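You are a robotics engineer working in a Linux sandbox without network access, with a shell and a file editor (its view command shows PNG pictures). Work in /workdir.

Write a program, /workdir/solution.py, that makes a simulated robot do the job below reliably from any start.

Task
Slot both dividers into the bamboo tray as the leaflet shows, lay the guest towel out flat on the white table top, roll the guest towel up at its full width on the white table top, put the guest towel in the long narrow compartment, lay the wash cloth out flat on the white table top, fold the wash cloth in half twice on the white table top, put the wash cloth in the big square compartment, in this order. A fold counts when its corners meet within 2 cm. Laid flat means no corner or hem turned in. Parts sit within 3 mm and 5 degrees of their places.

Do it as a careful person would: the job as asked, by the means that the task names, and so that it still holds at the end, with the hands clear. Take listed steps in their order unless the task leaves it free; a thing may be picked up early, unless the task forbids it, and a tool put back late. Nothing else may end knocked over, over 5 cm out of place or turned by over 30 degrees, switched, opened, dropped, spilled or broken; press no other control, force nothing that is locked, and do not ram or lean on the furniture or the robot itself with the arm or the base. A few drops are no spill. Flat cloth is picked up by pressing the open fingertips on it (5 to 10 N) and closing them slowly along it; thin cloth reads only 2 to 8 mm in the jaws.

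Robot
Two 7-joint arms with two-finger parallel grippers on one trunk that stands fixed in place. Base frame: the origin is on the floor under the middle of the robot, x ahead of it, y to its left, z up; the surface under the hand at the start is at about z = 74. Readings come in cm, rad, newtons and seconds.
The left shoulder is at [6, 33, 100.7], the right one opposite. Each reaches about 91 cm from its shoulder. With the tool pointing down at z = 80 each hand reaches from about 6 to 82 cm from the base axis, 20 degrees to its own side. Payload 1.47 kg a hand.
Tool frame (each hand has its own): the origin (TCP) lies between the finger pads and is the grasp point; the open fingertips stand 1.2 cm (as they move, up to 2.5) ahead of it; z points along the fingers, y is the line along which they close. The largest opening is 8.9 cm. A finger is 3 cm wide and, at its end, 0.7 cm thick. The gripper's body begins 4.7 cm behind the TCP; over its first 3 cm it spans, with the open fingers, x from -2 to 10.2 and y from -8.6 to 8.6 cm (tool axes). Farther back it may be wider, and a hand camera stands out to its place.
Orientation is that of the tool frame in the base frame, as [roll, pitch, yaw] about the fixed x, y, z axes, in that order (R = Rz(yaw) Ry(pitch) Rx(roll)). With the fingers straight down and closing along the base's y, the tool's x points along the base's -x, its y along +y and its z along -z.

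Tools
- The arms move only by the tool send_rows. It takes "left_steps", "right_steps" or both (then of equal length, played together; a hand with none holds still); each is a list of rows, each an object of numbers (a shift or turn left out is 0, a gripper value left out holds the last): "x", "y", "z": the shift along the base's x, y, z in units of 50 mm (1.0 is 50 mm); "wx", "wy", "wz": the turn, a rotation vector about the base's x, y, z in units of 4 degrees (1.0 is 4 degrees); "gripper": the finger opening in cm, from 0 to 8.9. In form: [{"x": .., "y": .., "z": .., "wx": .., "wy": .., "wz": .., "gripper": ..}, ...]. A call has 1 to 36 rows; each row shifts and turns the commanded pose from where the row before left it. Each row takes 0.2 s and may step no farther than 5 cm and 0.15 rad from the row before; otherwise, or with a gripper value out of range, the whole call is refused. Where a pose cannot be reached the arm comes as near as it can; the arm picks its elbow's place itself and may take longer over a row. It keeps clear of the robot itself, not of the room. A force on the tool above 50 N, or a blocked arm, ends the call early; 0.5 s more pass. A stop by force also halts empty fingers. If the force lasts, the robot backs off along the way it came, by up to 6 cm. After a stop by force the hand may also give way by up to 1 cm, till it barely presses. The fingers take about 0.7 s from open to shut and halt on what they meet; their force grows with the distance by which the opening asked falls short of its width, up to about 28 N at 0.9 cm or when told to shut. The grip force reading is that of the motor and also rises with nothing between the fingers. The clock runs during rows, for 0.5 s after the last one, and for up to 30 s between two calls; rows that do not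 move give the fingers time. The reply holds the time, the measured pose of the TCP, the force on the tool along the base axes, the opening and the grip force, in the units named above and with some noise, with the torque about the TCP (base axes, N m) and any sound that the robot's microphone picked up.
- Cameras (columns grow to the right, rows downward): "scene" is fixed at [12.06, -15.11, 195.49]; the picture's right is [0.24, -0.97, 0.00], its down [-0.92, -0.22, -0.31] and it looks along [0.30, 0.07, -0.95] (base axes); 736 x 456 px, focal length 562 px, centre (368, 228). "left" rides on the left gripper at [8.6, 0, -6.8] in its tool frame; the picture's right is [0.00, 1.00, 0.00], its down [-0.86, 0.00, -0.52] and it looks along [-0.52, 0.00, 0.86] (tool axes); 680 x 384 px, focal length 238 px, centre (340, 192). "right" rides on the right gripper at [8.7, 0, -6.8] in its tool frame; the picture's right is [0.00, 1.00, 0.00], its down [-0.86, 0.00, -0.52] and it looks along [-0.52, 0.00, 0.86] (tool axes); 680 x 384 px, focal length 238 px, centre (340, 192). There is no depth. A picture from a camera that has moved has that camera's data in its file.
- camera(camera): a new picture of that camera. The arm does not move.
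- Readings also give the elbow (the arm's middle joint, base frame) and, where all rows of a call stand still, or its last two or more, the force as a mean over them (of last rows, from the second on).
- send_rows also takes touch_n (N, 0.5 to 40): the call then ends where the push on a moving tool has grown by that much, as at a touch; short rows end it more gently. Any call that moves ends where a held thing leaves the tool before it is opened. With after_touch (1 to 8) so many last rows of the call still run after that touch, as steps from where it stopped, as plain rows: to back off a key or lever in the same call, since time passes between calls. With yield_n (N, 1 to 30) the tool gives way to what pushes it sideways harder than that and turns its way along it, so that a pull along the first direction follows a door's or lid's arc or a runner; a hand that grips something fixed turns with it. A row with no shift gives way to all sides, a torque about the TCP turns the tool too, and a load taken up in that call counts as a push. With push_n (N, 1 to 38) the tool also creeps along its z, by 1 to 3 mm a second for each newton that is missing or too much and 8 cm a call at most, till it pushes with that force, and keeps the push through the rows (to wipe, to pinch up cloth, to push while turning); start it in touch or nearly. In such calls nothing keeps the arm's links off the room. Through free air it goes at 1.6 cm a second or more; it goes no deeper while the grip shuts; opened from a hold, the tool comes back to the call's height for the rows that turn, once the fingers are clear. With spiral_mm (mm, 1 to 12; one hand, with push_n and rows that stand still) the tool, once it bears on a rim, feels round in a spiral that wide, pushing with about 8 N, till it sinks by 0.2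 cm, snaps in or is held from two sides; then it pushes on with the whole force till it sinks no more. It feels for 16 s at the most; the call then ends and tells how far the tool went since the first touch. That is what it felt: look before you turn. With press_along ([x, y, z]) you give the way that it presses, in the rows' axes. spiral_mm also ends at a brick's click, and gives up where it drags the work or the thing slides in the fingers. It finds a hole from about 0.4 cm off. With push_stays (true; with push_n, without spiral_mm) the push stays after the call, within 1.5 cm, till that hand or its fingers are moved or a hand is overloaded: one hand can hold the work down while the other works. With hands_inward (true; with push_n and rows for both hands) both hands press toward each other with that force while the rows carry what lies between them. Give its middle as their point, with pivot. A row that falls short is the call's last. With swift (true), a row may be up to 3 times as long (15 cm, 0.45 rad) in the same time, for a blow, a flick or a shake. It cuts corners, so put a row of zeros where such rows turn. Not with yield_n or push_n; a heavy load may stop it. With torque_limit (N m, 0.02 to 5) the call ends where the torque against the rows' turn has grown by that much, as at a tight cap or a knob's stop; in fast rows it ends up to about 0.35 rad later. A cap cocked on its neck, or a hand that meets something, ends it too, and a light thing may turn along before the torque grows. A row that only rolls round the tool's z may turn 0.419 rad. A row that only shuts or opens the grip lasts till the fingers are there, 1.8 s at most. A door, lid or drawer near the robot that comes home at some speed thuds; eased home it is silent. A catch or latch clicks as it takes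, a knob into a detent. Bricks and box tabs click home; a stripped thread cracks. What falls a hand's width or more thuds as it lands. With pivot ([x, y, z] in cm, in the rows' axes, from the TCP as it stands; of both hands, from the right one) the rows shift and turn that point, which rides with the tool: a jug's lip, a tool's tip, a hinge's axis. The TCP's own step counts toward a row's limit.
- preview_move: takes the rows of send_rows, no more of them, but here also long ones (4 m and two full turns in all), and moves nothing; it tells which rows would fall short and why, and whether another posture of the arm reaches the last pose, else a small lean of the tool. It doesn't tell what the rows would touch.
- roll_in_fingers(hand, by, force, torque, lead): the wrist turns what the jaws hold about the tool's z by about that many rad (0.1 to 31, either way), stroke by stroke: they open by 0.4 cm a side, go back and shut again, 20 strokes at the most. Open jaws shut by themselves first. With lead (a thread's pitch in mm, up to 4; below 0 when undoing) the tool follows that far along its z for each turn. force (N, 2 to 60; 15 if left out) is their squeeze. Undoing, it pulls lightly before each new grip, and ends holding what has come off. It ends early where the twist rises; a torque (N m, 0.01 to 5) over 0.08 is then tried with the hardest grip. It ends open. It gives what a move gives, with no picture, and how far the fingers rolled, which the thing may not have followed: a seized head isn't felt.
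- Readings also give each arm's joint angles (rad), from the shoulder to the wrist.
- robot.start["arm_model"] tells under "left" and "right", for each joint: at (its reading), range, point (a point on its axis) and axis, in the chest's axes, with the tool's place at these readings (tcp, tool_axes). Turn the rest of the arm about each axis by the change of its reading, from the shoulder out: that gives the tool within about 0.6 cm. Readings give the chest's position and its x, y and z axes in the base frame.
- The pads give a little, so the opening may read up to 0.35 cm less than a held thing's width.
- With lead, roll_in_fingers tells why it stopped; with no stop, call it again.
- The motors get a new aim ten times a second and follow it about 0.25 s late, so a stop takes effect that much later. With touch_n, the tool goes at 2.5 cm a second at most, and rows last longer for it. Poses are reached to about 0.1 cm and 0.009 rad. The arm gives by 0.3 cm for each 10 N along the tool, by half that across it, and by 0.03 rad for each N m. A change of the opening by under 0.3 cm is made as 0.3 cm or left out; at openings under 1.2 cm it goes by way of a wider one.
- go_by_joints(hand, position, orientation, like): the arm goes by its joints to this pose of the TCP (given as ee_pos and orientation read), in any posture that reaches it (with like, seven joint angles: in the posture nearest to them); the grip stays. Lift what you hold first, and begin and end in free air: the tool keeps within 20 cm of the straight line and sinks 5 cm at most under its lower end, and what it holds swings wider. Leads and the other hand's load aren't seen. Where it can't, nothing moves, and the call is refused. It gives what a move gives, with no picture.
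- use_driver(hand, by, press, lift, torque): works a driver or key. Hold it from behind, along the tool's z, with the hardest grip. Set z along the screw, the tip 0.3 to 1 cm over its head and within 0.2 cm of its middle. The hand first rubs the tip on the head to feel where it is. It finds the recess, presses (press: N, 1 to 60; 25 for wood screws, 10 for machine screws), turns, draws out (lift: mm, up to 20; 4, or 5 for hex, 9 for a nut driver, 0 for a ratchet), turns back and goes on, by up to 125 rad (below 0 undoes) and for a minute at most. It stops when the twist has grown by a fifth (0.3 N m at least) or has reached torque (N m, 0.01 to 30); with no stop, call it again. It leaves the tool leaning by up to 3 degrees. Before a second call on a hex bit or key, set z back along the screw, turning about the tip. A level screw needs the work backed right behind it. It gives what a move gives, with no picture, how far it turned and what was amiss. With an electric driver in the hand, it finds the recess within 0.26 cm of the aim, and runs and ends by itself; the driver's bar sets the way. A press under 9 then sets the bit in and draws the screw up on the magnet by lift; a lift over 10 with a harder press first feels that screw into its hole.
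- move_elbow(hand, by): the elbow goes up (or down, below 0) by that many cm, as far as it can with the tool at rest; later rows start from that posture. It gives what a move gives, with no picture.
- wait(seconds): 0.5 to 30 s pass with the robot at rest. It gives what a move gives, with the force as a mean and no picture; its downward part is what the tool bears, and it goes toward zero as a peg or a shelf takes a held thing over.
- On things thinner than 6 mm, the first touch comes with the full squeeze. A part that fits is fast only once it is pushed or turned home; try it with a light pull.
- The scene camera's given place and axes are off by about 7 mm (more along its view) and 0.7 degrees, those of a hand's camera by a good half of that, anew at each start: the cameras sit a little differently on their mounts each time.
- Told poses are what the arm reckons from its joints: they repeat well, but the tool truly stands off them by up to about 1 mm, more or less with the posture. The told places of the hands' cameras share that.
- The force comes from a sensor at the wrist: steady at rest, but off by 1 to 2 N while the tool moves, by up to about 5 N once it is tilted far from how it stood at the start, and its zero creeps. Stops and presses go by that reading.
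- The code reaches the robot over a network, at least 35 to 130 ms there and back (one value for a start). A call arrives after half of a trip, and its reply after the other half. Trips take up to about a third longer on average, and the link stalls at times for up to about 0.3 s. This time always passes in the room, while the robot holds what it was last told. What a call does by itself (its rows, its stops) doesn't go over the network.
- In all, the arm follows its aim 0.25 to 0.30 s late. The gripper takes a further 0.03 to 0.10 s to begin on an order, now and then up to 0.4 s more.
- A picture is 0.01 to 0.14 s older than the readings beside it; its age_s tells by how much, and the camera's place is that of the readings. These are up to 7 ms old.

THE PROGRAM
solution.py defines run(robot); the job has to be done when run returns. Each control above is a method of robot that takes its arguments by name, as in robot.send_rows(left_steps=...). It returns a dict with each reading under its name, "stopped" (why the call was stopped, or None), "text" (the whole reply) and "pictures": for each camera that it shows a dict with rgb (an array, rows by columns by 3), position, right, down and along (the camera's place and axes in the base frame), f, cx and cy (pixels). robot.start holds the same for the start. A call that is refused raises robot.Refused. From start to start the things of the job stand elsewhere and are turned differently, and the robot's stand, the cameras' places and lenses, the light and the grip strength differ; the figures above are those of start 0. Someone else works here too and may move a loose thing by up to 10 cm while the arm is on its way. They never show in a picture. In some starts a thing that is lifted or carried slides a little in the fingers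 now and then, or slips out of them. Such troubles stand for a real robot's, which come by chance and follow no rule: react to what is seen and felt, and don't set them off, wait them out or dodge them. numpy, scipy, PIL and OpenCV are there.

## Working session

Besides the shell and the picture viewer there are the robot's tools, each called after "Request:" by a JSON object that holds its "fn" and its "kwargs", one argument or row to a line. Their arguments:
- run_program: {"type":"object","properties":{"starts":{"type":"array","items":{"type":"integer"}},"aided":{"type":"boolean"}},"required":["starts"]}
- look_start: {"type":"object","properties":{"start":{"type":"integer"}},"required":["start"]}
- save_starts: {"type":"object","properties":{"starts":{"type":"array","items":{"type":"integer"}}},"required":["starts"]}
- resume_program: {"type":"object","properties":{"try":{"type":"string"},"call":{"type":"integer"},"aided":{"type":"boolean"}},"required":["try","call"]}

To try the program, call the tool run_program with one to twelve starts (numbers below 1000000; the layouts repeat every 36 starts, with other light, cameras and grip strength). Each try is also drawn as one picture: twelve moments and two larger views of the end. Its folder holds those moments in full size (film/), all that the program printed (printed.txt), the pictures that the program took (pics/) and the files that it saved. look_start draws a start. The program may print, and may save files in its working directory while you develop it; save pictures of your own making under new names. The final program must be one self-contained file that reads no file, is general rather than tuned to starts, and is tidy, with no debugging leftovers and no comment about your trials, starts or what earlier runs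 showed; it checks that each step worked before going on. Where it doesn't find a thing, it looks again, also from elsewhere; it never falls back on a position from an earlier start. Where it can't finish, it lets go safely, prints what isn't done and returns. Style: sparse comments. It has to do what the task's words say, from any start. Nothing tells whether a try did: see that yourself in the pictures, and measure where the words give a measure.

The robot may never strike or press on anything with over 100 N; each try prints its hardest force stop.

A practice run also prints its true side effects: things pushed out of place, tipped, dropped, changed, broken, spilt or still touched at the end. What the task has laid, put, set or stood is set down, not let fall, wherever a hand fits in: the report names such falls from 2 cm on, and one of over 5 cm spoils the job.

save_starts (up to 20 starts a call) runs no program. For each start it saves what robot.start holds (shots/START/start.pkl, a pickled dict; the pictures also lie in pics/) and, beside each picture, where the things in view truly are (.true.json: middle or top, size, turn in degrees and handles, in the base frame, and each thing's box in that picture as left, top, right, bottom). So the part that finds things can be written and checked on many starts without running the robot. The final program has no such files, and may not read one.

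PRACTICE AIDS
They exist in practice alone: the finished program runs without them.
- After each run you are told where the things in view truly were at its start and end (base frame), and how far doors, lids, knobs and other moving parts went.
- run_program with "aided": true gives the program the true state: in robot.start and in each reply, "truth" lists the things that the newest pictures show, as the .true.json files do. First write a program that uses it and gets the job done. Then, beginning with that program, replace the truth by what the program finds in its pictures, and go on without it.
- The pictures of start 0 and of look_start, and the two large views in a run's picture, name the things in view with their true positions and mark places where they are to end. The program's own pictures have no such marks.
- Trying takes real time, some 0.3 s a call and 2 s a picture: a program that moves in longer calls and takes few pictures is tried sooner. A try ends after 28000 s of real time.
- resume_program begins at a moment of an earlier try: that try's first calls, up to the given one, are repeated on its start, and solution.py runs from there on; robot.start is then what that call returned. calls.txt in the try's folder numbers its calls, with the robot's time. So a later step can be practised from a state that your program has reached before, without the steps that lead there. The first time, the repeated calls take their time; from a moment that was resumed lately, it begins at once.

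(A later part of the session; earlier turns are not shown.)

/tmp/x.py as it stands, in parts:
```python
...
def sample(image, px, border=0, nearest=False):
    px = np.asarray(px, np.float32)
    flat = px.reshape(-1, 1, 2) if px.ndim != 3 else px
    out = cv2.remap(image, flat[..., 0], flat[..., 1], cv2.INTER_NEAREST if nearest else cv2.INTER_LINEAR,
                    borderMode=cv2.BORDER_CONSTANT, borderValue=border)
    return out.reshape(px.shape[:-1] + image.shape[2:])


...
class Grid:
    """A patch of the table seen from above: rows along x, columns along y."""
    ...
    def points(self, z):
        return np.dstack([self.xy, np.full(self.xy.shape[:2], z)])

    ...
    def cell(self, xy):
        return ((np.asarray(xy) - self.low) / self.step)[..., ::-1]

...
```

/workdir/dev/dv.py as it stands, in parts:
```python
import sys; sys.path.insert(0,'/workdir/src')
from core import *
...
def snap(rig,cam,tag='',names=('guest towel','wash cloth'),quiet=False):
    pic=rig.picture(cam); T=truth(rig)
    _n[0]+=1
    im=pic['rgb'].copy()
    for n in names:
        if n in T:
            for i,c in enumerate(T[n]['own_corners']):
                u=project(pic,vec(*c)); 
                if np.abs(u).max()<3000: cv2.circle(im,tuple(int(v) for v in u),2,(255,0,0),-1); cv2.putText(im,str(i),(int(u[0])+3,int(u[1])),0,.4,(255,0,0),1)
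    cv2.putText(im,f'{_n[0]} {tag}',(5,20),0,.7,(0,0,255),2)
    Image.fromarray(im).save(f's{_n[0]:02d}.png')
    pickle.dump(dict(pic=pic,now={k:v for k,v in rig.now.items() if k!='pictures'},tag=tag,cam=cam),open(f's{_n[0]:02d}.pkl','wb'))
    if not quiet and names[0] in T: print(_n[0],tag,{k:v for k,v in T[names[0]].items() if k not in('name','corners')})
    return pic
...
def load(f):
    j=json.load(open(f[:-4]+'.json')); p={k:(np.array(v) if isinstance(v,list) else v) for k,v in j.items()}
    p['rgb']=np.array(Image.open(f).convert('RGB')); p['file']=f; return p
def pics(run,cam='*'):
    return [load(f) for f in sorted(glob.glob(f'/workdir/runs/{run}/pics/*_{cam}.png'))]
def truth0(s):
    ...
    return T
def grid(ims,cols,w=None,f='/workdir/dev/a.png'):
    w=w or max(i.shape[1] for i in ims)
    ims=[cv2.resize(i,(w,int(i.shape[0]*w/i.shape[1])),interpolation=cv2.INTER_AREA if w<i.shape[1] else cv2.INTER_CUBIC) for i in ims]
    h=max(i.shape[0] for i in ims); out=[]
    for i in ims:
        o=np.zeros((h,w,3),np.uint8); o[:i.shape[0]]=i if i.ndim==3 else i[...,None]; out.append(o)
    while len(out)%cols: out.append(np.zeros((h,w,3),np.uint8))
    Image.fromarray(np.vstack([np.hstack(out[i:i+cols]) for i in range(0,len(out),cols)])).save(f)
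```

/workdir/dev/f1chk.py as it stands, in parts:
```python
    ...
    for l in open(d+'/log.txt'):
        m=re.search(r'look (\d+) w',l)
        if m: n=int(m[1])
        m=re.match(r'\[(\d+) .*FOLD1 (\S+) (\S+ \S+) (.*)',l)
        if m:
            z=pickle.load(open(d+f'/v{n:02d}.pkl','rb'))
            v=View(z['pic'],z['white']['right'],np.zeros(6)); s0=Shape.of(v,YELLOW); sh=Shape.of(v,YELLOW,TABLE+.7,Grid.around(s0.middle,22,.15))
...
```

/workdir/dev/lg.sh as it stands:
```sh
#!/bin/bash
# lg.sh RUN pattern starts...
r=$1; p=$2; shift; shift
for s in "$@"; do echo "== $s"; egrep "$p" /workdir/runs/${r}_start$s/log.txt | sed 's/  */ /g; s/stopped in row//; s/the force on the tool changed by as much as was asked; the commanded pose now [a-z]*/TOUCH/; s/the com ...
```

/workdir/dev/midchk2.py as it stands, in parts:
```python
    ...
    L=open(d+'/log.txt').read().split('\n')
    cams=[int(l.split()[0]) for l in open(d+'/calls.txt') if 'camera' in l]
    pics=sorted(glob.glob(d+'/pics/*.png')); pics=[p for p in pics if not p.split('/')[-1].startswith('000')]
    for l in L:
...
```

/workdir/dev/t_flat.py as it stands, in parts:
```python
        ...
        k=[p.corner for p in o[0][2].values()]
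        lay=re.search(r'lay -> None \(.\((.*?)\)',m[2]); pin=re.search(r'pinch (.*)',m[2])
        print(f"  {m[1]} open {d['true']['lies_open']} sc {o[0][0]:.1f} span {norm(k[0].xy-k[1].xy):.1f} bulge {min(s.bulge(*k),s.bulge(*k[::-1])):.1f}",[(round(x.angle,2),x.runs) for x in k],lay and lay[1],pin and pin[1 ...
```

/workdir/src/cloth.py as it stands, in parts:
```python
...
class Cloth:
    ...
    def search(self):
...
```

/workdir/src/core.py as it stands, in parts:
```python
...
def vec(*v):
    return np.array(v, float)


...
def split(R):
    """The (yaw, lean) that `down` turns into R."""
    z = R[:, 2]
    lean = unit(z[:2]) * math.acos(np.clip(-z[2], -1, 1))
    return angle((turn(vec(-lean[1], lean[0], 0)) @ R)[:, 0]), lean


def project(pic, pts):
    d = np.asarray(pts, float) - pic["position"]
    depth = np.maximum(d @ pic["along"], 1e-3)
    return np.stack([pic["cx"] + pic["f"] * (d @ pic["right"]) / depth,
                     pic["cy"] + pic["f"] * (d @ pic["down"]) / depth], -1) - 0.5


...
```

Request:
{"fn": "run_program", "kwargs": {
  "starts": [1260,1262,1263,1264,1265,1266,1268,1270,1272,1274,1277,1281],
  "aided": true
}}

```text
start 1260: the program ran to its end; ended at 478 s after 208 calls; force stops 0; side effects: none; picture: runs/066_start1260/film.png
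truly, at the start (base frame, cm): bamboo tray middle [51.0, -46.8, 76.2], turned 173.0 degrees; long divider middle [62.0, -7.1, 76.9], turned -108.0 degrees; short divider middle [57.7, -5.6, 76.9], turned -108.0 degrees; guest towel middle [42.9, 31.3, 76.1], its own corners [[31.7, 27.8, 74.5], [45.3, 20.8, 76.9], [54.7, 21.0, 74.8], [34.2, 34.5, 78.6]], 29% lying open; white table top top [64.0, -5.0, 74.0], turned -90.0 degrees; long narrow compartment top [61.0, -47.9, 74.6], turned 173.0 degrees; wash cloth middle [69.7, 21.9, 76.0], its own corners [[74.3, 9.0, 74.3], [72.3, 23.0, 74.3], [72.8, 32.5, 74.3], [59.4, 19.0, 74.8]], 32% lying open; big square compartment top [46.8, -39.7, 74.6], turned 173.0 degrees; divider rack middle [59.8, -7.1, 74.9], turned -108.0 degrees; leaflet middle [84.8, -44.9, 87.3], turned -91.0 degrees
truly, at the end (base frame, cm): bamboo tray middle [51.0, -46.8, 76.2], turned 173.0 degrees; long divider middle [62.0, -7.1, 76.9], turned -108.0 degrees; short divider middle [57.7, -5.6, 76.9], turned -108.0 degrees; guest towel middle [79.1, 55.7, 75.7], its own corners [[70.8, 43.7, 74.5], [83.4, 46.2, 77.4], [91.7, 47.3, 74.4], [70.0, 58.5, 78.4]], 32% lying open; long narrow compartment top [61.0, -47.9, 74.6], turned 173.0 degrees; wash cloth middle [50.2, -47.2, 75.8], its own corners [[58.5, -50.9, 75.5], [55.0, -55.1, 76.2], [52.3, -57.4, 74.9], [54.3, -54.3, 74.9]], 31% lying open; big square compartment top [46.8, -39.7, 74.6], turned 173.0 degrees; leaflet middle [84.8, -44.9, 87.3], turned -91.0 degrees

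start 1262: the program ran to its end; ended at 543 s after 229 calls; force stops 0; side effects: none; picture: runs/066_start1262/film.png
truly, at the start (base frame, cm): bamboo tray middle [51.9, -58.6, 76.2], turned -5.0 degrees; long divider middle [60.6, -15.0, 76.9], turned -101.0 degrees; short divider middle [56.1, -14.1, 76.9], turned -101.0 degrees; guest towel middle [41.2, 18.2, 76.2], its own corners [[29.7, 14.0, 74.4], [41.5, 8.5, 77.5], [54.5, 8.5, 74.4], [33.2, 21.2, 78.9]], 28% lying open; white table top top [64.0, -15.0, 74.0], turned -90.0 degrees; long narrow compartment top [41.8, -57.8, 74.6], turned -5.0 degrees; wash cloth middle [73.5, 16.7, 76.0], its own corners [[84.4, 8.9, 74.3], [74.9, 19.2, 74.2], [70.6, 27.7, 74.3], [66.9, 7.1, 74.8]], 34% lying open; big square compartment top [56.4, -65.5, 74.6], turned -5.0 degrees
truly, at the end (base frame, cm): bamboo tray middle [51.9, -58.6, 76.2], turned -5.0 degrees; long divider middle [60.6, -15.0, 76.9], turned -101.0 degrees; short divider middle [56.1, -14.1, 76.9], turned -101.0 degrees; guest towel middle [78.4, 46.4, 76.0], its own corners [[75.1, 33.1, 74.6], [81.6, 37.7, 76.4], [90.3, 40.7, 74.8], [69.2, 47.4, 78.9]], 29% lying open; white table top top [64.0, -15.0, 74.0], turned -90.0 degrees; long narrow compartment top [41.9, -57.8, 74.6], turned -5.0 degrees; wash cloth middle [50.5, -59.6, 75.9], its own corners [[55.6, -67.3, 75.1], [54.2, -67.2, 76.9], [53.5, -68.6, 76.0], [55.1, -67.8, 75.6]], 27% lying open; big square compartment top [56.4, -65.5, 74.6], turned -5.0 degrees; leaflet middle [84.7, -58.0, 87.3], turned -93.0 degrees

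start 1263: the program ran to its end; ended at 335 s after 140 calls; force stops 0; side effects: none; picture: runs/066_start1263/film.png
truly, at the start (base frame, cm): bamboo tray middle [53.1, -46.8, 76.2], turned 176.0 degrees; long divider middle [77.8, -7.2, 76.9], turned -72.0 degrees; short divider middle [73.5, -8.6, 76.9], turned -72.0 degrees; guest towel middle [47.3, 29.7, 76.2], its own corners [[36.3, 25.3, 74.4], [46.4, 20.2, 76.1], [60.4, 20.1, 74.4], [39.2, 32.9, 78.7]], 28% lying open; white table top top [69.0, -5.0, 74.0], turned -90.0 degrees; long narrow compartment top [63.1, -47.5, 74.6], turned 176.0 degrees; wash cloth middle [80.4, 25.1, 75.9], its own corners [[88.5, 14.1, 74.3], [82.2, 26.8, 74.3], [80.7, 36.1, 74.3], [70.0, 19.3, 74.9]], 34% lying open; big square compartment top [48.5, -40.0, 74.6], turned 176.0 degrees
truly, at the end (base frame, cm): bamboo tray middle [53.1, -46.8, 76.2], turned 176.0 degrees; long divider middle [77.8, -7.2, 76.9], turned -72.0 degrees; short divider middle [73.5, -8.6, 76.9], turned -72.0 degrees; guest towel middle [80.1, 55.7, 75.7], its own corners [[70.8, 43.8, 74.6], [80.6, 45.3, 76.7], [93.4, 49.0, 74.5], [71.2, 58.5, 77.5]], 34% lying open; white table top top [69.0, -5.0, 74.0], turned -90.0 degrees; long narrow compartment top [63.1, -47.5, 74.6], turned 176.0 degrees; wash cloth middle [51.9, -48.1, 76.2], its own corners [[56.7, -52.1, 74.9], [55.7, -53.2, 74.9], [54.8, -56.6, 76.0], [54.5, -54.2, 78.8]], 26% lying open; big square compartment top [48.5, -40.0, 74.6], turned 176.0 degrees

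start 1264: the program ran to its end; ended at 281 s after 118 calls; force stops 0; side effects: none; picture: runs/066_start1264/film.png
truly, at the start (base frame, cm): bamboo tray middle [54.8, -59.0, 76.2], turned -75.0 degrees; long divider middle [67.0, -10.5, 76.9], turned -80.0 degrees; short divider middle [62.4, -11.3, 76.9], turned -80.0 degrees; guest towel middle [48.7, 22.0, 76.2], its own corners [[37.5, 18.1, 74.5], [51.7, 12.2, 76.8], [61.2, 11.9, 74.4], [40.8, 24.8, 78.7]], 28% lying open; white table top top [69.0, -15.0, 74.0], turned -90.0 degrees; long narrow compartment top [52.2, -49.3, 74.6], turned -75.0 degrees; wash cloth middle [76.2, 11.2, 76.0], its own corners [[81.3, -0.6, 74.3], [78.8, 12.7, 74.2], [79.7, 21.6, 74.3], [65.2, 7.1, 74.8]], 32% lying open; big square compartment top [49.9, -65.6, 74.6], turned -75.0 degrees; divider rack middle [65.0, -11.6, 74.9], turned -80.0 degrees
truly, at the end (base frame, cm): bamboo tray middle [54.8, -59.0, 76.2], turned -75.0 degrees; long divider middle [67.0, -10.5, 76.9], turned -80.0 degrees; short divider middle [62.4, -11.3, 76.9], turned -80.0 degrees; guest towel middle [77.9, 48.7, 75.8], its own corners [[72.3, 34.1, 74.5], [86.6, 40.4, 76.4], [92.9, 48.1, 74.7], [70.8, 48.3, 80.0]], 33% lying open; white table top top [69.0, -15.0, 74.0], turned -90.0 degrees; long narrow compartment top [52.2, -49.3, 74.6], turned -75.0 degrees; wash cloth middle [55.9, -59.7, 75.9], its own corners [[63.0, -65.3, 74.9], [61.5, -67.2, 75.4], [63.0, -65.7, 75.9], [64.4, -60.9, 76.8]], 29% lying open; big square compartment top [49.9, -65.6, 74.6], turned -75.0 degrees

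start 1265: the program ran to its end; ended at 469 s after 197 calls; force stops 0; side effects: none; picture: runs/066_start1265/film.png
truly, at the start (base frame, cm): bamboo tray middle [44.3, -43.4, 76.2], turned 87.0 degrees; long divider middle [60.7, -8.3, 76.9], turned -98.0 degrees; short divider middle [56.2, -7.7, 76.9], turned -98.0 degrees; guest towel middle [36.6, 28.4, 76.2], its own corners [[25.5, 24.4, 74.4], [39.5, 18.8, 77.1], [49.3, 18.1, 74.4], [27.7, 30.9, 78.6]], 29% lying open; white table top top [59.0, -10.0, 74.0], turned -90.0 degrees; long narrow compartment top [43.9, -53.4, 74.6], turned 87.0 degrees; wash cloth middle [65.3, 15.6, 76.1], its own corners [[75.6, 7.0, 74.3], [67.3, 18.0, 74.2], [64.4, 26.2, 74.3], [56.7, 7.7, 74.7]], 33% lying open; big square compartment top [51.0, -38.6, 74.6], turned 87.0 degrees; divider rack middle [58.6, -8.8, 74.9], turned -98.0 degrees
truly, at the end (base frame, cm): bamboo tray middle [44.3, -43.4, 76.2], turned 87.0 degrees; long divider middle [60.7, -8.3, 76.9], turned -98.0 degrees; short divider middle [56.2, -7.7, 76.9], turned -98.0 degrees; guest towel middle [75.0, 54.7, 75.5], its own corners [[61.5, 42.2, 74.7], [81.9, 47.7, 77.3], [92.3, 52.1, 74.3], [67.5, 52.3, 76.1]], 39% lying open; white table top top [59.0, -10.0, 74.0], turned -90.0 degrees; long narrow compartment top [43.9, -53.4, 74.6], turned 87.0 degrees; wash cloth middle [44.1, -44.0, 76.0], its own corners [[51.6, -48.0, 75.1], [49.1, -51.6, 76.2], [48.5, -52.7, 75.3], [49.4, -51.6, 74.9]], 28% lying open; big square compartment top [51.1, -38.6, 74.6], turned 87.0 degrees

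start 1266: the program ran to its end; ended at 312 s after 135 calls; force stops 0; side effects: none; picture: runs/066_start1266/film.png
truly, at the start (base frame, cm): bamboo tray middle [54.4, -48.4, 76.2], turned -177.0 degrees; long divider middle [69.9, -9.3, 76.9], turned -68.0 degrees; short divider middle [65.7, -11.0, 76.9], turned -68.0 degrees; guest towel middle [48.0, 25.9, 76.1], its own corners [[36.7, 22.2, 74.5], [51.0, 15.9, 76.8], [60.6, 15.5, 74.4], [40.0, 29.5, 78.9]], 29% lying open; white table top top [69.0, -10.0, 74.0], turned -90.0 degrees; long narrow compartment top [64.5, -47.9, 74.6], turned -177.0 degrees; wash cloth middle [76.4, 23.8, 76.1], its own corners [[85.7, 14.3, 74.3], [77.8, 25.9, 74.3], [75.2, 34.1, 74.7], [69.6, 17.1, 74.8]], 29% lying open; big square compartment top [49.0, -42.2, 74.6], turned -177.0 degrees; divider rack middle [68.3, -10.8, 74.9], turned -68.0 degrees; leaflet middle [92.0, -45.3, 87.3], turned -91.0 degrees
truly, at the end (base frame, cm): bamboo tray middle [54.4, -48.4, 76.2], turned -177.0 degrees; long divider middle [69.9, -9.3, 76.9], turned -68.0 degrees; short divider middle [65.7, -11.0, 76.9], turned -68.0 degrees; guest towel middle [79.2, 50.0, 75.9], its own corners [[76.0, 37.1, 74.5], [87.4, 44.2, 77.1], [89.5, 41.3, 75.7], [69.7, 51.0, 78.0]], 28% lying open; white table top top [69.0, -10.0, 74.0], turned -90.0 degrees; long narrow compartment top [64.5, -47.9, 74.6], turned -177.0 degrees; wash cloth middle [53.4, -49.1, 75.8], its own corners [[61.5, -53.1, 74.9], [59.0, -57.3, 74.9], [56.3, -57.8, 75.3], [58.3, -56.8, 76.4]], 30% lying open; big square compartment top [49.0, -42.2, 74.6], turned -177.0 degrees

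start 1268: the program ran to its end; ended at 544 s after 207 calls; force stops 0; side effects: none; picture: runs/066_start1268/film.png
truly, at the start (base frame, cm): bamboo tray middle [48.1, -42.7, 76.2], turned 4.0 degrees; long divider middle [59.6, -4.1, 76.9], turned -115.0 degrees; short divider middle [55.5, -2.2, 76.9], turned -115.0 degrees; guest towel middle [43.3, 34.0, 76.2], its own corners [[32.6, 29.6, 74.4], [43.9, 24.2, 77.2], [56.5, 24.6, 74.5], [33.8, 36.2, 78.4]], 29% lying open; white table top top [64.0, -5.0, 74.0], turned -90.0 degrees; long narrow compartment top [38.1, -43.4, 74.6], turned 4.0 degrees; wash cloth middle [71.0, 23.5, 76.0], its own corners [[76.8, 11.8, 74.3], [73.5, 25.0, 74.3], [74.0, 34.0, 74.7], [60.3, 17.8, 74.8]], 33% lying open; big square compartment top [53.6, -48.8, 74.6], turned 4.0 degrees; divider rack middle [57.4, -3.9, 74.9], turned -115.0 degrees
truly, at the end (base frame, cm): bamboo tray middle [48.1, -42.7, 76.2], turned 4.0 degrees; long divider middle [59.6, -4.1, 76.9], turned -115.0 degrees; short divider middle [55.5, -2.2, 76.9], turned -115.0 degrees; guest towel middle [76.7, 54.3, 75.6], its own corners [[61.4, 42.5, 74.5], [82.5, 46.6, 77.6], [91.6, 49.7, 74.6], [67.3, 54.1, 77.8]], 41% lying open; white table top top [64.0, -5.0, 74.0], turned -90.0 degrees; long narrow compartment top [38.1, -43.4, 74.6], turned 4.0 degrees; wash cloth middle [49.4, 27.3, 74.3], its own corners [[62.7, 41.3, 75.0], [36.0, 41.1, 74.3], [35.8, 14.3, 75.2], [63.0, 13.4, 74.8]], 100% lying open; big square compartment top [53.6, -48.8, 74.6], turned 4.0 degrees; divider rack middle [57.4, -3.9, 74.9], turned -115.0 degrees

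start 1270: the program ran to its end; ended at 447 s after 190 calls; force stops 0; side effects: none; picture: runs/066_start1270/film.png
truly, at the start (base frame, cm): bamboo tray middle [53.6, -49.6, 76.2], turned -93.0 degrees; long divider middle [66.8, -11.7, 76.9], turned -85.0 degrees; short divider middle [62.2, -12.1, 76.9], turned -85.0 degrees; guest towel middle [42.9, 33.5, 76.1], its own corners [[31.4, 30.6, 74.5], [44.6, 26.2, 75.4], [53.5, 22.3, 74.8], [37.1, 38.6, 75.9]], 28% lying open; white table top top [64.0, -5.0, 74.0], turned -90.0 degrees; long narrow compartment top [54.1, -39.6, 74.6], turned -93.0 degrees; wash cloth middle [72.5, 20.6, 76.2], its own corners [[79.4, 9.0, 74.3], [74.7, 22.7, 74.2], [73.3, 30.8, 74.9], [65.2, 15.7, 74.7]], 29% lying open; big square compartment top [46.8, -54.3, 74.6], turned -93.0 degrees; divider rack middle [64.8, -12.7, 74.9], turned -85.0 degrees
truly, at the end (base frame, cm): bamboo tray middle [53.6, -49.6, 76.2], turned -93.0 degrees; long divider middle [66.8, -11.7, 76.9], turned -85.0 degrees; short divider middle [62.2, -12.1, 76.9], turned -85.0 degrees; guest towel middle [77.1, 54.6, 75.7], its own corners [[65.6, 44.1, 74.6], [81.5, 45.8, 74.7], [89.1, 46.0, 74.7], [69.5, 58.9, 76.2]], 34% lying open; white table top top [64.0, -5.0, 74.0], turned -90.0 degrees; long narrow compartment top [54.1, -39.6, 74.6], turned -93.0 degrees; wash cloth middle [53.5, -50.0, 75.9], its own corners [[59.2, -57.9, 74.9], [59.9, -53.7, 74.9], [58.7, -58.1, 76.1], [58.6, -57.7, 75.5]], 26% lying open; big square compartment top [46.8, -54.4, 74.6], turned -93.0 degrees; leaflet middle [84.1, -48.6, 87.3], turned -92.0 degrees

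start 1272: the program ran to its end; ended at 555 s after 245 calls; force stops 0; side effects: none; picture: runs/066_start1272/film.png
truly, at the start (base frame, cm): bamboo tray middle [50.0, -46.8, 76.2], turned 5.0 degrees; long divider middle [61.3, -9.8, 76.9], turned -74.0 degrees; short divider middle [56.9, -11.1, 76.9], turned -74.0 degrees; guest towel middle [43.6, 32.7, 76.2], its own corners [[32.5, 28.4, 74.4], [44.0, 22.9, 77.3], [57.7, 23.8, 74.4], [35.3, 35.2, 79.1]], 28% lying open; white table top top [64.0, -5.0, 74.0], turned -90.0 degrees; long narrow compartment top [40.0, -47.6, 74.6], turned 5.0 degrees; wash cloth middle [72.4, 24.6, 76.1], its own corners [[81.7, 14.8, 74.3], [74.0, 26.9, 74.3], [71.8, 35.1, 74.8], [65.6, 18.2, 74.8]], 30% lying open; big square compartment top [55.5, -52.9, 74.6], turned 5.0 degrees; divider rack middle [59.5, -11.1, 74.9], turned -74.0 degrees
truly, at the end (base frame, cm): bamboo tray middle [50.0, -46.8, 76.2], turned 5.0 degrees; long divider middle [61.3, -9.8, 76.9], turned -74.0 degrees; short divider middle [56.9, -11.1, 76.9], turned -74.0 degrees; guest towel middle [78.5, 54.2, 75.7], its own corners [[67.5, 42.7, 74.6], [77.8, 43.4, 76.5], [92.6, 48.2, 74.6], [70.1, 56.7, 77.4]], 35% lying open; white table top top [64.0, -5.0, 74.0], turned -90.0 degrees; long narrow compartment top [40.0, -47.6, 74.6], turned 5.0 degrees; wash cloth middle [50.6, -46.2, 75.9], its own corners [[57.7, -52.5, 75.2], [56.6, -53.2, 76.2], [58.9, -51.1, 76.1], [56.4, -51.0, 74.9]], 28% lying open; big square compartment top [55.6, -52.9, 74.6], turned 5.0 degrees; divider rack middle [59.5, -11.1, 74.9], turned -74.0 degrees; leaflet middle [83.9, -50.9, 87.3], turned -93.0 degrees

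start 1274: the program ran to its end; ended at 320 s after 139 calls; force stops 0; side effects: none; picture: runs/066_start1274/film.png
truly, at the start (base frame, cm): bamboo tray middle [46.4, -46.8, 76.2], turned -172.0 degrees; long divider middle [66.9, -12.0, 76.9], turned -91.0 degrees; short divider middle [62.3, -11.9, 76.9], turned -91.0 degrees; guest towel middle [36.8, 25.7, 76.2], its own corners [[25.5, 22.2, 74.5], [38.1, 15.3, 77.4], [49.0, 15.5, 74.7], [27.8, 28.0, 78.1]], 29% lying open; white table top top [59.0, -10.0, 74.0], turned -90.0 degrees; long narrow compartment top [56.4, -45.4, 74.6], turned -172.0 degrees; wash cloth middle [68.9, 21.9, 76.0], its own corners [[77.9, 12.2, 74.3], [71.0, 23.8, 74.3], [68.9, 32.3, 74.9], [62.0, 15.9, 74.7]], 31% lying open; big square compartment top [40.5, -41.1, 74.6], turned -172.0 degrees; divider rack middle [64.8, -12.7, 74.9], turned -91.0 degrees; leaflet middle [78.7, -50.9, 87.3], turned -92.0 degrees
truly, at the end (base frame, cm): bamboo tray middle [46.4, -46.8, 76.2], turned -172.0 degrees; long divider middle [66.9, -12.0, 76.9], turned -91.0 degrees; short divider middle [62.3, -11.9, 76.9], turned -91.0 degrees; guest towel middle [73.8, 51.8, 75.7], its own corners [[68.0, 38.7, 74.6], [76.4, 41.8, 77.0], [86.5, 45.6, 74.8], [64.9, 50.3, 77.3]], 33% lying open; white table top top [59.0, -10.0, 74.0], turned -90.0 degrees; long narrow compartment top [56.4, -45.4, 74.6], turned -172.0 degrees; wash cloth middle [48.3, -43.9, 76.3], its own corners [[49.9, -33.5, 74.9], [54.2, -50.3, 75.2], [53.4, -53.3, 74.9], [52.0, -34.4, 74.9]], 30% lying open; big square compartment top [40.5, -41.1, 74.6], turned -172.0 degrees; leaflet middle [78.7, -50.9, 87.3], turned -92.0 degrees

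start 1277: the program ran to its end; ended at 562 s after 251 calls; force stops 0; side effects: none; picture: runs/066_start1277/film.png
truly, at the start (base frame, cm): bamboo tray middle [45.7, -37.9, 76.2], turned -6.0 degrees; long divider middle [79.9, -5.0, 76.5], turned 83.0 degrees; short divider middle [57.4, -3.4, 76.9], turned -76.0 degrees; guest towel middle [37.4, 35.3, 76.1], its own corners [[27.1, 29.7, 74.4], [41.8, 25.9, 77.0], [50.4, 27.1, 74.9], [29.8, 38.8, 76.8]], 29% lying open; white table top top [59.0, 0.0, 74.0], turned -90.0 degrees; long narrow compartment top [35.7, -36.8, 74.6], turned -6.0 degrees; wash cloth middle [64.2, 30.9, 76.1], its own corners [[71.9, 19.9, 74.3], [66.1, 32.9, 74.3], [64.2, 41.6, 74.8], [56.6, 25.8, 74.8]], 29% lying open; big square compartment top [50.1, -44.9, 74.6], turned -6.0 degrees; divider rack middle [60.0, -3.5, 74.9], turned -76.0 degrees
truly, at the end (base frame, cm): bamboo tray middle [45.7, -37.9, 76.2], turned -6.0 degrees; long divider middle [79.9, -5.0, 76.5], turned 83.0 degrees; short divider middle [57.4, -3.4, 76.9], turned -76.0 degrees; guest towel middle [74.9, 64.2, 75.4], its own corners [[57.6, 54.4, 74.5], [83.8, 55.8, 76.2], [88.9, 59.8, 74.8], [67.4, 63.7, 76.0]], 41% lying open; white table top top [59.0, 0.0, 74.0], turned -90.0 degrees; long narrow compartment top [35.7, -36.8, 74.6], turned -6.0 degrees; wash cloth middle [45.4, -38.6, 75.9], its own corners [[52.3, -45.1, 74.9], [51.1, -42.5, 74.9], [51.1, -46.2, 76.0], [50.1, -47.1, 74.9]], 28% lying open; big square compartment top [50.1, -44.9, 74.6], turned -6.0 degrees; leaflet middle [78.6, -44.7, 87.3], turned -90.0 degrees

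start 1281: the program ran to its end; ended at 359 s after 155 calls; force stops 0; side effects: none; picture: runs/066_start1281/film.png
truly, at the start (base frame, cm): bamboo tray middle [46.9, -47.9, 76.2], turned 91.0 degrees; long divider middle [59.3, -9.1, 76.9], turned -108.0 degrees; short divider middle [54.9, -7.7, 76.9], turned -108.0 degrees; guest towel middle [38.5, 21.6, 76.2], its own corners [[27.6, 17.3, 74.4], [39.5, 13.7, 74.9], [51.4, 11.8, 74.4], [30.0, 24.5, 78.9]], 27% lying open; white table top top [59.0, -10.0, 74.0], turned -90.0 degrees; long narrow compartment top [47.1, -58.0, 74.6], turned 91.0 degrees; wash cloth middle [65.8, 18.5, 76.1], its own corners [[73.5, 7.5, 74.3], [67.7, 20.5, 74.3], [65.9, 29.0, 74.9], [58.3, 13.2, 74.8]], 29% lying open; big square compartment top [53.4, -42.8, 74.6], turned 91.0 degrees; divider rack middle [57.1, -9.2, 74.9], turned -108.0 degrees; leaflet middle [78.4, -55.2, 87.3], turned -82.0 degrees
truly, at the end (base frame, cm): bamboo tray middle [46.9, -47.9, 76.2], turned 91.0 degrees; long divider middle [59.3, -9.1, 76.9], turned -108.0 degrees; short divider middle [54.9, -7.7, 76.9], turned -108.0 degrees; guest towel middle [72.7, 52.0, 75.9], its own corners [[60.4, 42.2, 74.6], [79.3, 43.8, 76.8], [81.0, 41.7, 74.6], [64.5, 56.6, 78.2]], 32% lying open; white table top top [59.0, -10.0, 74.0], turned -90.0 degrees; long narrow compartment top [47.1, -58.0, 74.6], turned 91.0 degrees; wash cloth middle [47.2, -47.2, 75.8], its own corners [[55.5, -49.8, 75.1], [52.3, -53.9, 77.1], [54.3, -53.4, 75.7], [55.0, -53.2, 74.9]], 27% lying open; big square compartment top [53.4, -42.8, 74.6], turned 91.0 degrees; leaflet middle [78.4, -55.2, 87.3], turned -82.0 degrees
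```

```bash
cd /workdir; S=$(ls runs | grep 066_ | sed 's/.*start//'); W=150 dev/lg.sh 066 'FOLD1|TIDY|EXC|STOP|LOST|flatten' $S | cut -c1-120; for v in S s N n V; do grep "STOWED $v" runs/066_*/log.txt | sed 's/runs.066_start//; s/.log.txt.*STOWED//; s/  */ /g; s/\[ /[/g; s/ \]/]/g; s/True\|False//' ; done
```

```text
== 1260
[133 302s] flatten -> Shape 
[147 338s] FOLD1 True 13.8x28.0 gap0.8 [-0.4 -0.7] [-0.5 -0.5]
[159 370s] TIDY True [14.3 11.5 2.4 2.4 14.6 1. 159.6] max 2.3 s[0.6 0. 0.1 2.] t[0.8 1.1 0.7 0.]
== 1262
[115 276s] flatten -> Shape 
[131 320s] FOLD1 True 13.8x28.0 gap0.7 [0. -1.4] [0.1 -0.7]
[143 352s] TIDY True [14.1 12. 1.7 1.8 14.4 0.9 162.2] max 1.4 s[0.7 0. 0.2 1.4] t[0.4 0.3 0.2 0.]
== 1263
[100 230s] flatten -> Shape 
[116 270s] FOLD1 True 14.0x28.0 gap0.9 [-0.2 -0.7] [0.3 -0.5]
[128 305s] TIDY True [14.2 11.8 1.8 2. 13.8 0.5 131.] max 1.6 s[0.6 0. 0.1 1.5] t[0.2 0. 0.2 0.7]
== 1264
[80 178s] flatten -> Shape 
[94 215s] FOLD1 True 13.7x28.0 gap0.8 [-0.2 -0.8] [-1.4 -0.9]
[106 249s] TIDY False [14.3 11.8 2.1 2.1 14.4 1.7 157.6] max 2.4 s[0.8 0.2 0. 1.8] t[0.3 1.8 1.3 0.]
== 1265
[122 297s] flatten -> Shape 
[136 332s] FOLD1 True 13.7x28.0 gap0.8 [0. -0.7] [-0.9 -0.4]
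[148 363s] TIDY True [14.3 12.2 1.7 1.8 14. 0.7 164.8] max 1.5 s[0.9 0.6 0. 1.4] t[0. 0.9 0.5 0.1]
== 1266
[72 158s] flatten -> Shape 
[86 195s] FOLD1 True 13.9x28.1 gap1.2 [-0.3 -1.5] [-1.3 -1.1]
[98 230s] TIDY True [13.9 12.4 1.1 1.1 13.9 0.9 168.] max 1.8 s[1.2 0. 0.3 0.8] t[0. 1.4 0.6 0.6]
== 1268
== 1270
[115 263s] flatten -> Shape 
[129 299s] FOLD1 True 13.5x28.3 gap0.8 [0.4 -2.] [0. -0.9]
[141 332s] TIDY True [14.3 12.5 1.5 1.5 14.4 1.2 172.5] max 1.5 s[1. 0. 0.8 1.4] t[0.3 0.4 0.3 0.]
== 1272
[97 218s] flatten -> Shape 
[111 254s] FOLD1 True 13.8x28.2 gap0.8 [0.7 -1.6] [-0.1 -0.8]
[123 288s] TIDY True [14. 12.3 1.4 1.4 14.2 0.3 165.1] max 1.5 s[0.8 0. 0.2 1.5] t[0.3 0.3 0. 0.1]
== 1274
[101 221s] flatten -> Shape 
[115 257s] FOLD1 True 13.9x28.4 gap0.9 [0.6 -1.2] [-1.1 -0.9]
[127 290s] TIDY False [15.2 12.2 2.6 4. 14.4 1.2 147.1] max 1.7 s[1.7 0.7 0. 1.7] t[0. 1.1 0.3 0.2]
== 1277
[113 257s] flatten -> Shape 
[129 298s] FOLD1 True 13.7x28.1 gap1.0 [0.1 -1.1] [-1.7 -1.1]
[141 330s] TIDY True [14.1 11.8 2. 2. 14.4 1.3 155.8] max 2.3 s[1.1 0.1 0. 1.7] t[0. 1.9 1. 0.3]
== 1281
[92 210s] flatten -> Shape 
[106 246s] FOLD1 False 14.0x28.5 gap1.9 [1. -1.7] [0. -1.4]
[118 279s] TIDY True [13.9 12.3 1. 1.7 14.2 0.8 148.9] max 2.0 s[1.4 0. 1.3 1.3] t[0. 0. 0. 1.5]
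1260 S 1  2.3>3.5 w 2.04 14.2x14.5 top 3.7 ds [1.6 1.4 -1.4 -1.4] dt [-0.5 0.1 -0.1 -0.5] off [-0.7 0.] img 2
1262 S 4  2.9>2.6 w 1.04 14.7x14.0 top 3.4 ds [-0.7 -0.1 0.1 -0.2] dt [-0.7 -0.3 0.3 0.5] off [-0.8 0.4] img 5
1265 S 1  1.5>1.8 w 0.99 14.5x14.3 top 4.0 ds [0.7 0.2 -0.2 -0.2] dt [0. 0. -0. -0.1] off [-0.9 0.] img 2
1270 S 1  1.5>3.0 w 1.17 13.9x14.4 top 3.8 ds [2. 0.1 -0.1 -0.1] dt [0.6 -0.3 0.3 -0.4] off [-0.8 -0.1] img 2
1272 S 4  3.4>2.9 w 1.02 14.8x14.1 top 3.8 ds [-0.5 -0.4 0.4 0.4] dt [1.5 0.1 -0.1 -1.] off [-1.1 -0.1] img 5
1272 S 9  3.3>4.3 w 1.34 14.6x14.4 top 3.6 ds [-0.8 0.2 -0.2 0.6] dt [0. -0.4 0.4 -0.3] off [-2.1 -0.3] img 10
1277 S 4  3.3>2.4 w 1.05 14.3x13.9 top 3.6 ds [-1.3 0.1 -0.1 -0.2] dt [-1.5 0. -0. -0.6] off [-0.9 0.] img 5
1277 S 9  3.4>4.7 w 1.12 14.8x14.0 top 3.3 ds [1. 0.2 -0.2 -0.3] dt [-0.6 -0.5 0.5 0.2] off [-0.9 0.4] img 10
1260 s 4  3.8>9.0 w 0.84 16.4x14.8 top 3.5 ds [3.6 1.5 -1.5 -1.3] dt [-1.4 -0.3 0.3 -0.3] off [-0.9 0.4] img 5
1262 s 2  1.9>3.7 w 0.96 14.9x14.1 top 3.2 ds [2.1 1.3 -1.3 -0.7] dt [-0.3 -0.7 0.7 0.1] off [-0.2 1.2] img 3
1262 s 7  3.9>2.5 w 1.04 14.2x14.0 top 3.4 ds [0.1 -0. 0. -1.7] dt [-0.2 0.4 -0.4 1.4] off [-1.6 1.4] img 8
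1263 s 1  1.6>4.9 w 0.84 14.4x13.8 top 5.3 ds [2.5 1.8 -1.8 -1.] dt [-0.7 0.2 -0.2 0.3] off [-1.9 0.5] img 2
1265 s 4  3.0>5.6 w 1.12 15.0x14.3 top 3.3 ds [2.4 0.1 -0.1 -0.8] dt [-0.5 -0.4 0.4 0.2] off [-0.6 0.4] img 5
1266 s 3  3.0>7.0 w 0.82 15.3x15.6 top 3.5 ds [2.1 0.2 -0.2 -0.2] dt [-2.2 -1.7 1.7 0.3] off [-0.9 1.4] img 4
1270 s 4  2.7>4.6 w 0.99 15.1x14.1 top 4.4 ds [1.8 0.1 -0.1 -0.6] dt [0.6 -0.1 0.1 0.3] off [-0.3 0.4] img 5
1272 s 2  1.9>3.4 w 0.83 14.8x14.1 top 3.8 ds [1.1 1.2 -1.2 -0.3] dt [-1.1 -1.2 1.2 0.3] off [-1.5 -0.4] img 3
1272 s 7  2.3>2.5 w 0.93 14.6x14.2 top 3.5 ds [-0.2 0.3 -0.3 -0.7] dt [0.4 -0.4 0.4 -0.2] off [-1.3 0.2] img 8
1277 s 2  2.5>4.4 w 0.88 14.7x14.9 top 3.2 ds [0.7 0.7 -0.7 -0.] dt [-0.3 -1.5 1.5 0.5] off [-0.9 0.4] img 3
1277 s 7  2.5>3.1 w 1.08 14.4x14.4 top 3.5 ds [0.6 0.2 -0.2 0.2] dt [0.4 0. -0. -1.6] off [0.2 0.1] img 8
1281 s 3  2.3>5.2 w 1.09 14.3x14.3 top 3.6 ds [1.9 0.8 -0.8 -1.7] dt [-1.5 -0.5 0.5 1.] off [0.6 -0.1] img 4
1260 N 2  3.5>3.2 w 1.16 15.5x14.2 top 3.9 ds [0.3 -1.1 1.1 1.7] dt [-0.7 -0.1 0.1 -0.8] off [0.4 -0.9] img 3
1262 N 5  2.6>3.4 w 1.08 14.8x14.2 top 3.3 ds [-0.1 0.1 -0.1 0.4] dt [-0.3 -0.1 0.1 -0.6] off [0.7 -0.4] img 6
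1265 N 2  1.8>2.8 w 1.04 15.4x14.1 top 3.8 ds [0.8 0. -0. 1.] dt [-0.7 0. -0. -1.1] off [0.4 -1.5] img 3
1266 N 1  1.8>3.0 w 1.06 14.4x13.9 top 4.7 ds [1.7 0.2 -0.2 -0.2] dt [0.2 0.2 -0.2 -0.5] off [0.2 -0.8] img 2
1270 N 2  3.0>4.1 w 1.32 14.3x14.2 top 3.6 ds [1. 0.1 -0.1 -0.5] dt [0.7 -0. 0. 0.3] off [0.4 -1.6] img 3
1272 N 5  2.9>2.2 w 1.25 14.8x14.3 top 3.3 ds [0.4 -0.2 0.2 -0.1] dt [-0.3 0.3 -0.3 0.6] off [0.1 -0.5] img 6
1272 N 10  4.3>3.1 w 1.44 14.9x14.4 top 3.6 ds [0.3 -0.4 0.4 -0.5] dt [0.5 0.4 -0.4 0.3] off [0.5 -1.] img 11
1277 N 5  2.4>3.0 w 1.12 14.7x14.1 top 3.2 ds [0.6 0.1 -0.1 -0.1] dt [-0.5 0.1 -0.1 0.5] off [0.1 -0.7] img 6
1281 N 1  2.0>2.3 w 1.51 14.2x14.3 top 3.4 ds [0.7 -0.1 0.1 0.3] dt [1.2 0.5 -0.5 -0.2] off [-0.1 -1.] img 2
1262 n 3  3.7>2.9 w 1.16 15.2x14.4 top 3.3 ds [-0.4 -0.6 0.6 1.] dt [0.9 0.2 -0.2 -0.6] off [0.1 -0.6] img 4
1264 n 1  2.4>6.9 w 0.76 15.7x15.4 top 3.7 ds [0.4 -0.7 0.7 3.5] dt [0.4 0.6 -0.6 -1.4] off [-0.6 -1.3] img 2
1272 n 3  3.4>3.4 w 0.93 15.0x14.4 top 3.2 ds [0.1 -0.1 0.1 -0.2] dt [-0. 0.2 -0.2 0.1] off [-0. -0.8] img 4
1272 n 8  2.5>3.3 w 1.31 14.8x14.4 top 3.5 ds [0.7 0. -0. 0.6] dt [-0.2 0.4 -0.4 -0.8] off [0.3 -0.8] img 9
1274 n 1  1.7>20.1 w 0.71 20.2x13.7 top 6.2 ds [8.4 8.8 -8.8 -7.4] dt [5.1 1.8 -1.8 -2.] off [2.8 -0.4] img 2
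1277 n 3  4.4>3.3 w 0.77 14.7x14.2 top 3.2 ds [0.5 -0.2 0.2 -0.1] dt [3.5 0.3 -0.3 -0.7] off [1.1 -0.9] img 4
1277 n 8  3.1>3.4 w 0.88 14.6x14.3 top 3.3 ds [0.3 0.1 -0.1 -0.1] dt [1.1 0.2 -0.2 0.5] off [0.3 -1.1] img 9
1260 V 3  3.2>3.8 w 1.88 15.5x13.6 top 3.9 ds [0.2 0.1 -0.1 0.2] dt [-0.7 -0.4 0.4 1.1] off [-0.4 -1.2] img 4
1262 V 1  1.4>1.9 w 2.04 13.9x14.0 top 3.4 ds [-0.2 -0.1 0.1 0.4] dt [-0.3 0.1 -0.1 -0.2] off [-0.1 -1.] img 2
1262 V 6  3.4>3.9 w 2.16 14.7x13.0 top 3.8 ds [-0.1 0. -0. 0.5] dt [-0.3 -0.3 0.3 0.1] off [-0.1 -0.9] img 7
1265 V 3  2.8>3.0 w 1.79 15.2x13.6 top 3.6 ds [0. 0.1 -0.1 -0.5] dt [-0.1 -0.2 0.2 1.5] off [0.1 -1.4] img 4
1266 V 2  3.0>3.0 w 2.01 14.4x13.3 top 3.9 ds [-0.2 0. -0. 0.5] dt [-0.7 -0.2 0.2 0.] off [-0.1 -0.9] img 3
1270 V 3  4.1>2.7 w 2.24 14.3x13.6 top 4.3 ds [-1.2 0. -0. -0.1] dt [-2.3 0.1 -0.1 0.3] off [-0.1 -0.6] img 4
1272 V 1  1.5>1.9 w 2.27 14.0x13.8 top 3.7 ds [0.1 -0. 0. 0.2] dt [0.3 0. -0. -0.5] off [0. -1.1] img 2
1272 V 6  2.2>2.3 w 1.89 15.0x13.9 top 3.9 ds [0. -0.2 0.2 0.2] dt [-0.6 -0. 0. -0.3] off [-0.2 -1.5] img 7
1277 V 1  2.3>2.5 w 1.89 14.3x13.5 top 3.8 ds [0.3 -0.1 0.1 -0.3] dt [-0.4 -0.3 0.3 1.] off [0.1 -1.3] img 2
1277 V 6  3.0>2.5 w 2.03 14.5x14.0 top 3.7 ds [-0.4 -0.1 0.1 -1.] dt [-0. 0. -0. 1.3] off [0.4 -1.5] img 7
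1281 V 2  2.3>2.3 w 1.72 14.4x13.2 top 4.2 ds [0.1 -0. 0. 0.3] dt [-0.8 -0.3 0.3 0.2] off [-0.1 -1.] img 3
```

```bash
cd /workdir; cat > dev/f1pics.py <<'E'
import sys,glob,re,json,pickle; sys.path[:0]=['/workdir/dev','/workdir/src']
from dv import grid
from wash import *
from PIL import Image
ims=[]
for spec in sys.argv[1:]:
    d='/workdir/runs/'+spec
    cams=[int(l.split()[0]) for l in open(d+'/calls.txt') if 'camera' in l]
    pics=sorted(glob.glob(d+'/pics/*.png')); pics=[p for p in pics if not p.split('/')[-1].startswith('000')]
    for l in open(d+'/log.txt'):
        m=re.search(r'look (\d+) w',l)
        if m: n=int(m[1])
        m=re.search(r'pinch (.*)',l)
        if m: w=re.findall(r", (\d\.\d+), ",m[1])
        m=re.match(r'\[(\d+) .*FOLD1 (\S+) (\S+ \S+) (.*)',l)
        if m:
            z=pickle.load(open(d+f'/v{n:02d}.pkl','rb')); k=np.array(z['true']['own_corners'])
            g=Grid(vec(k[:,0].max()-17,k[:,1].mean()-17),vec(k[:,0].max()+3,k[:,1].mean()+17),.1)
            im=sample(z['pic']['rgb'],project(z['pic'],g.points(TABLE+.8))); im=np.clip((im*(200/np.percentile(im,85))-60)*1.6,0,255).astype(np.uint8)
            for p in k: cv2.circle(im,tuple(g.cell(p[:2]).astype(int).tolist()),2,(255,0,0),-1)
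            im=im[::-1,::-1].copy(); cv2.putText(im,spec[-4:]+' '+m[4].replace('  ',' ')+' '+' '.join(w),(2,14),0,.42,(0,0,255),1)
            mid=np.array(Image.open(pics[cams.index(int(m[1]))-1]).convert('RGB'))[130:384,190:490]
            ims.append(np.hstack([im[:200],cv2.resize(mid,(236,200))]))
rows=[np.hstack([cv2.resize(i,(576,200)) for i in (ims+[ims[0]*0]*3)[k:k+3]]) for k in range(0,len(ims),3)]
Image.fromarray(np.vstack(rows)).save('/workdir/dev/a.png')
E
cd runs; python3 ../dev/f1pics.py 066_start{1264,1266,1277,1274,1265,1262,1263,1281} 065_start{1224,1234,1229}
```

```text
(no output)
```

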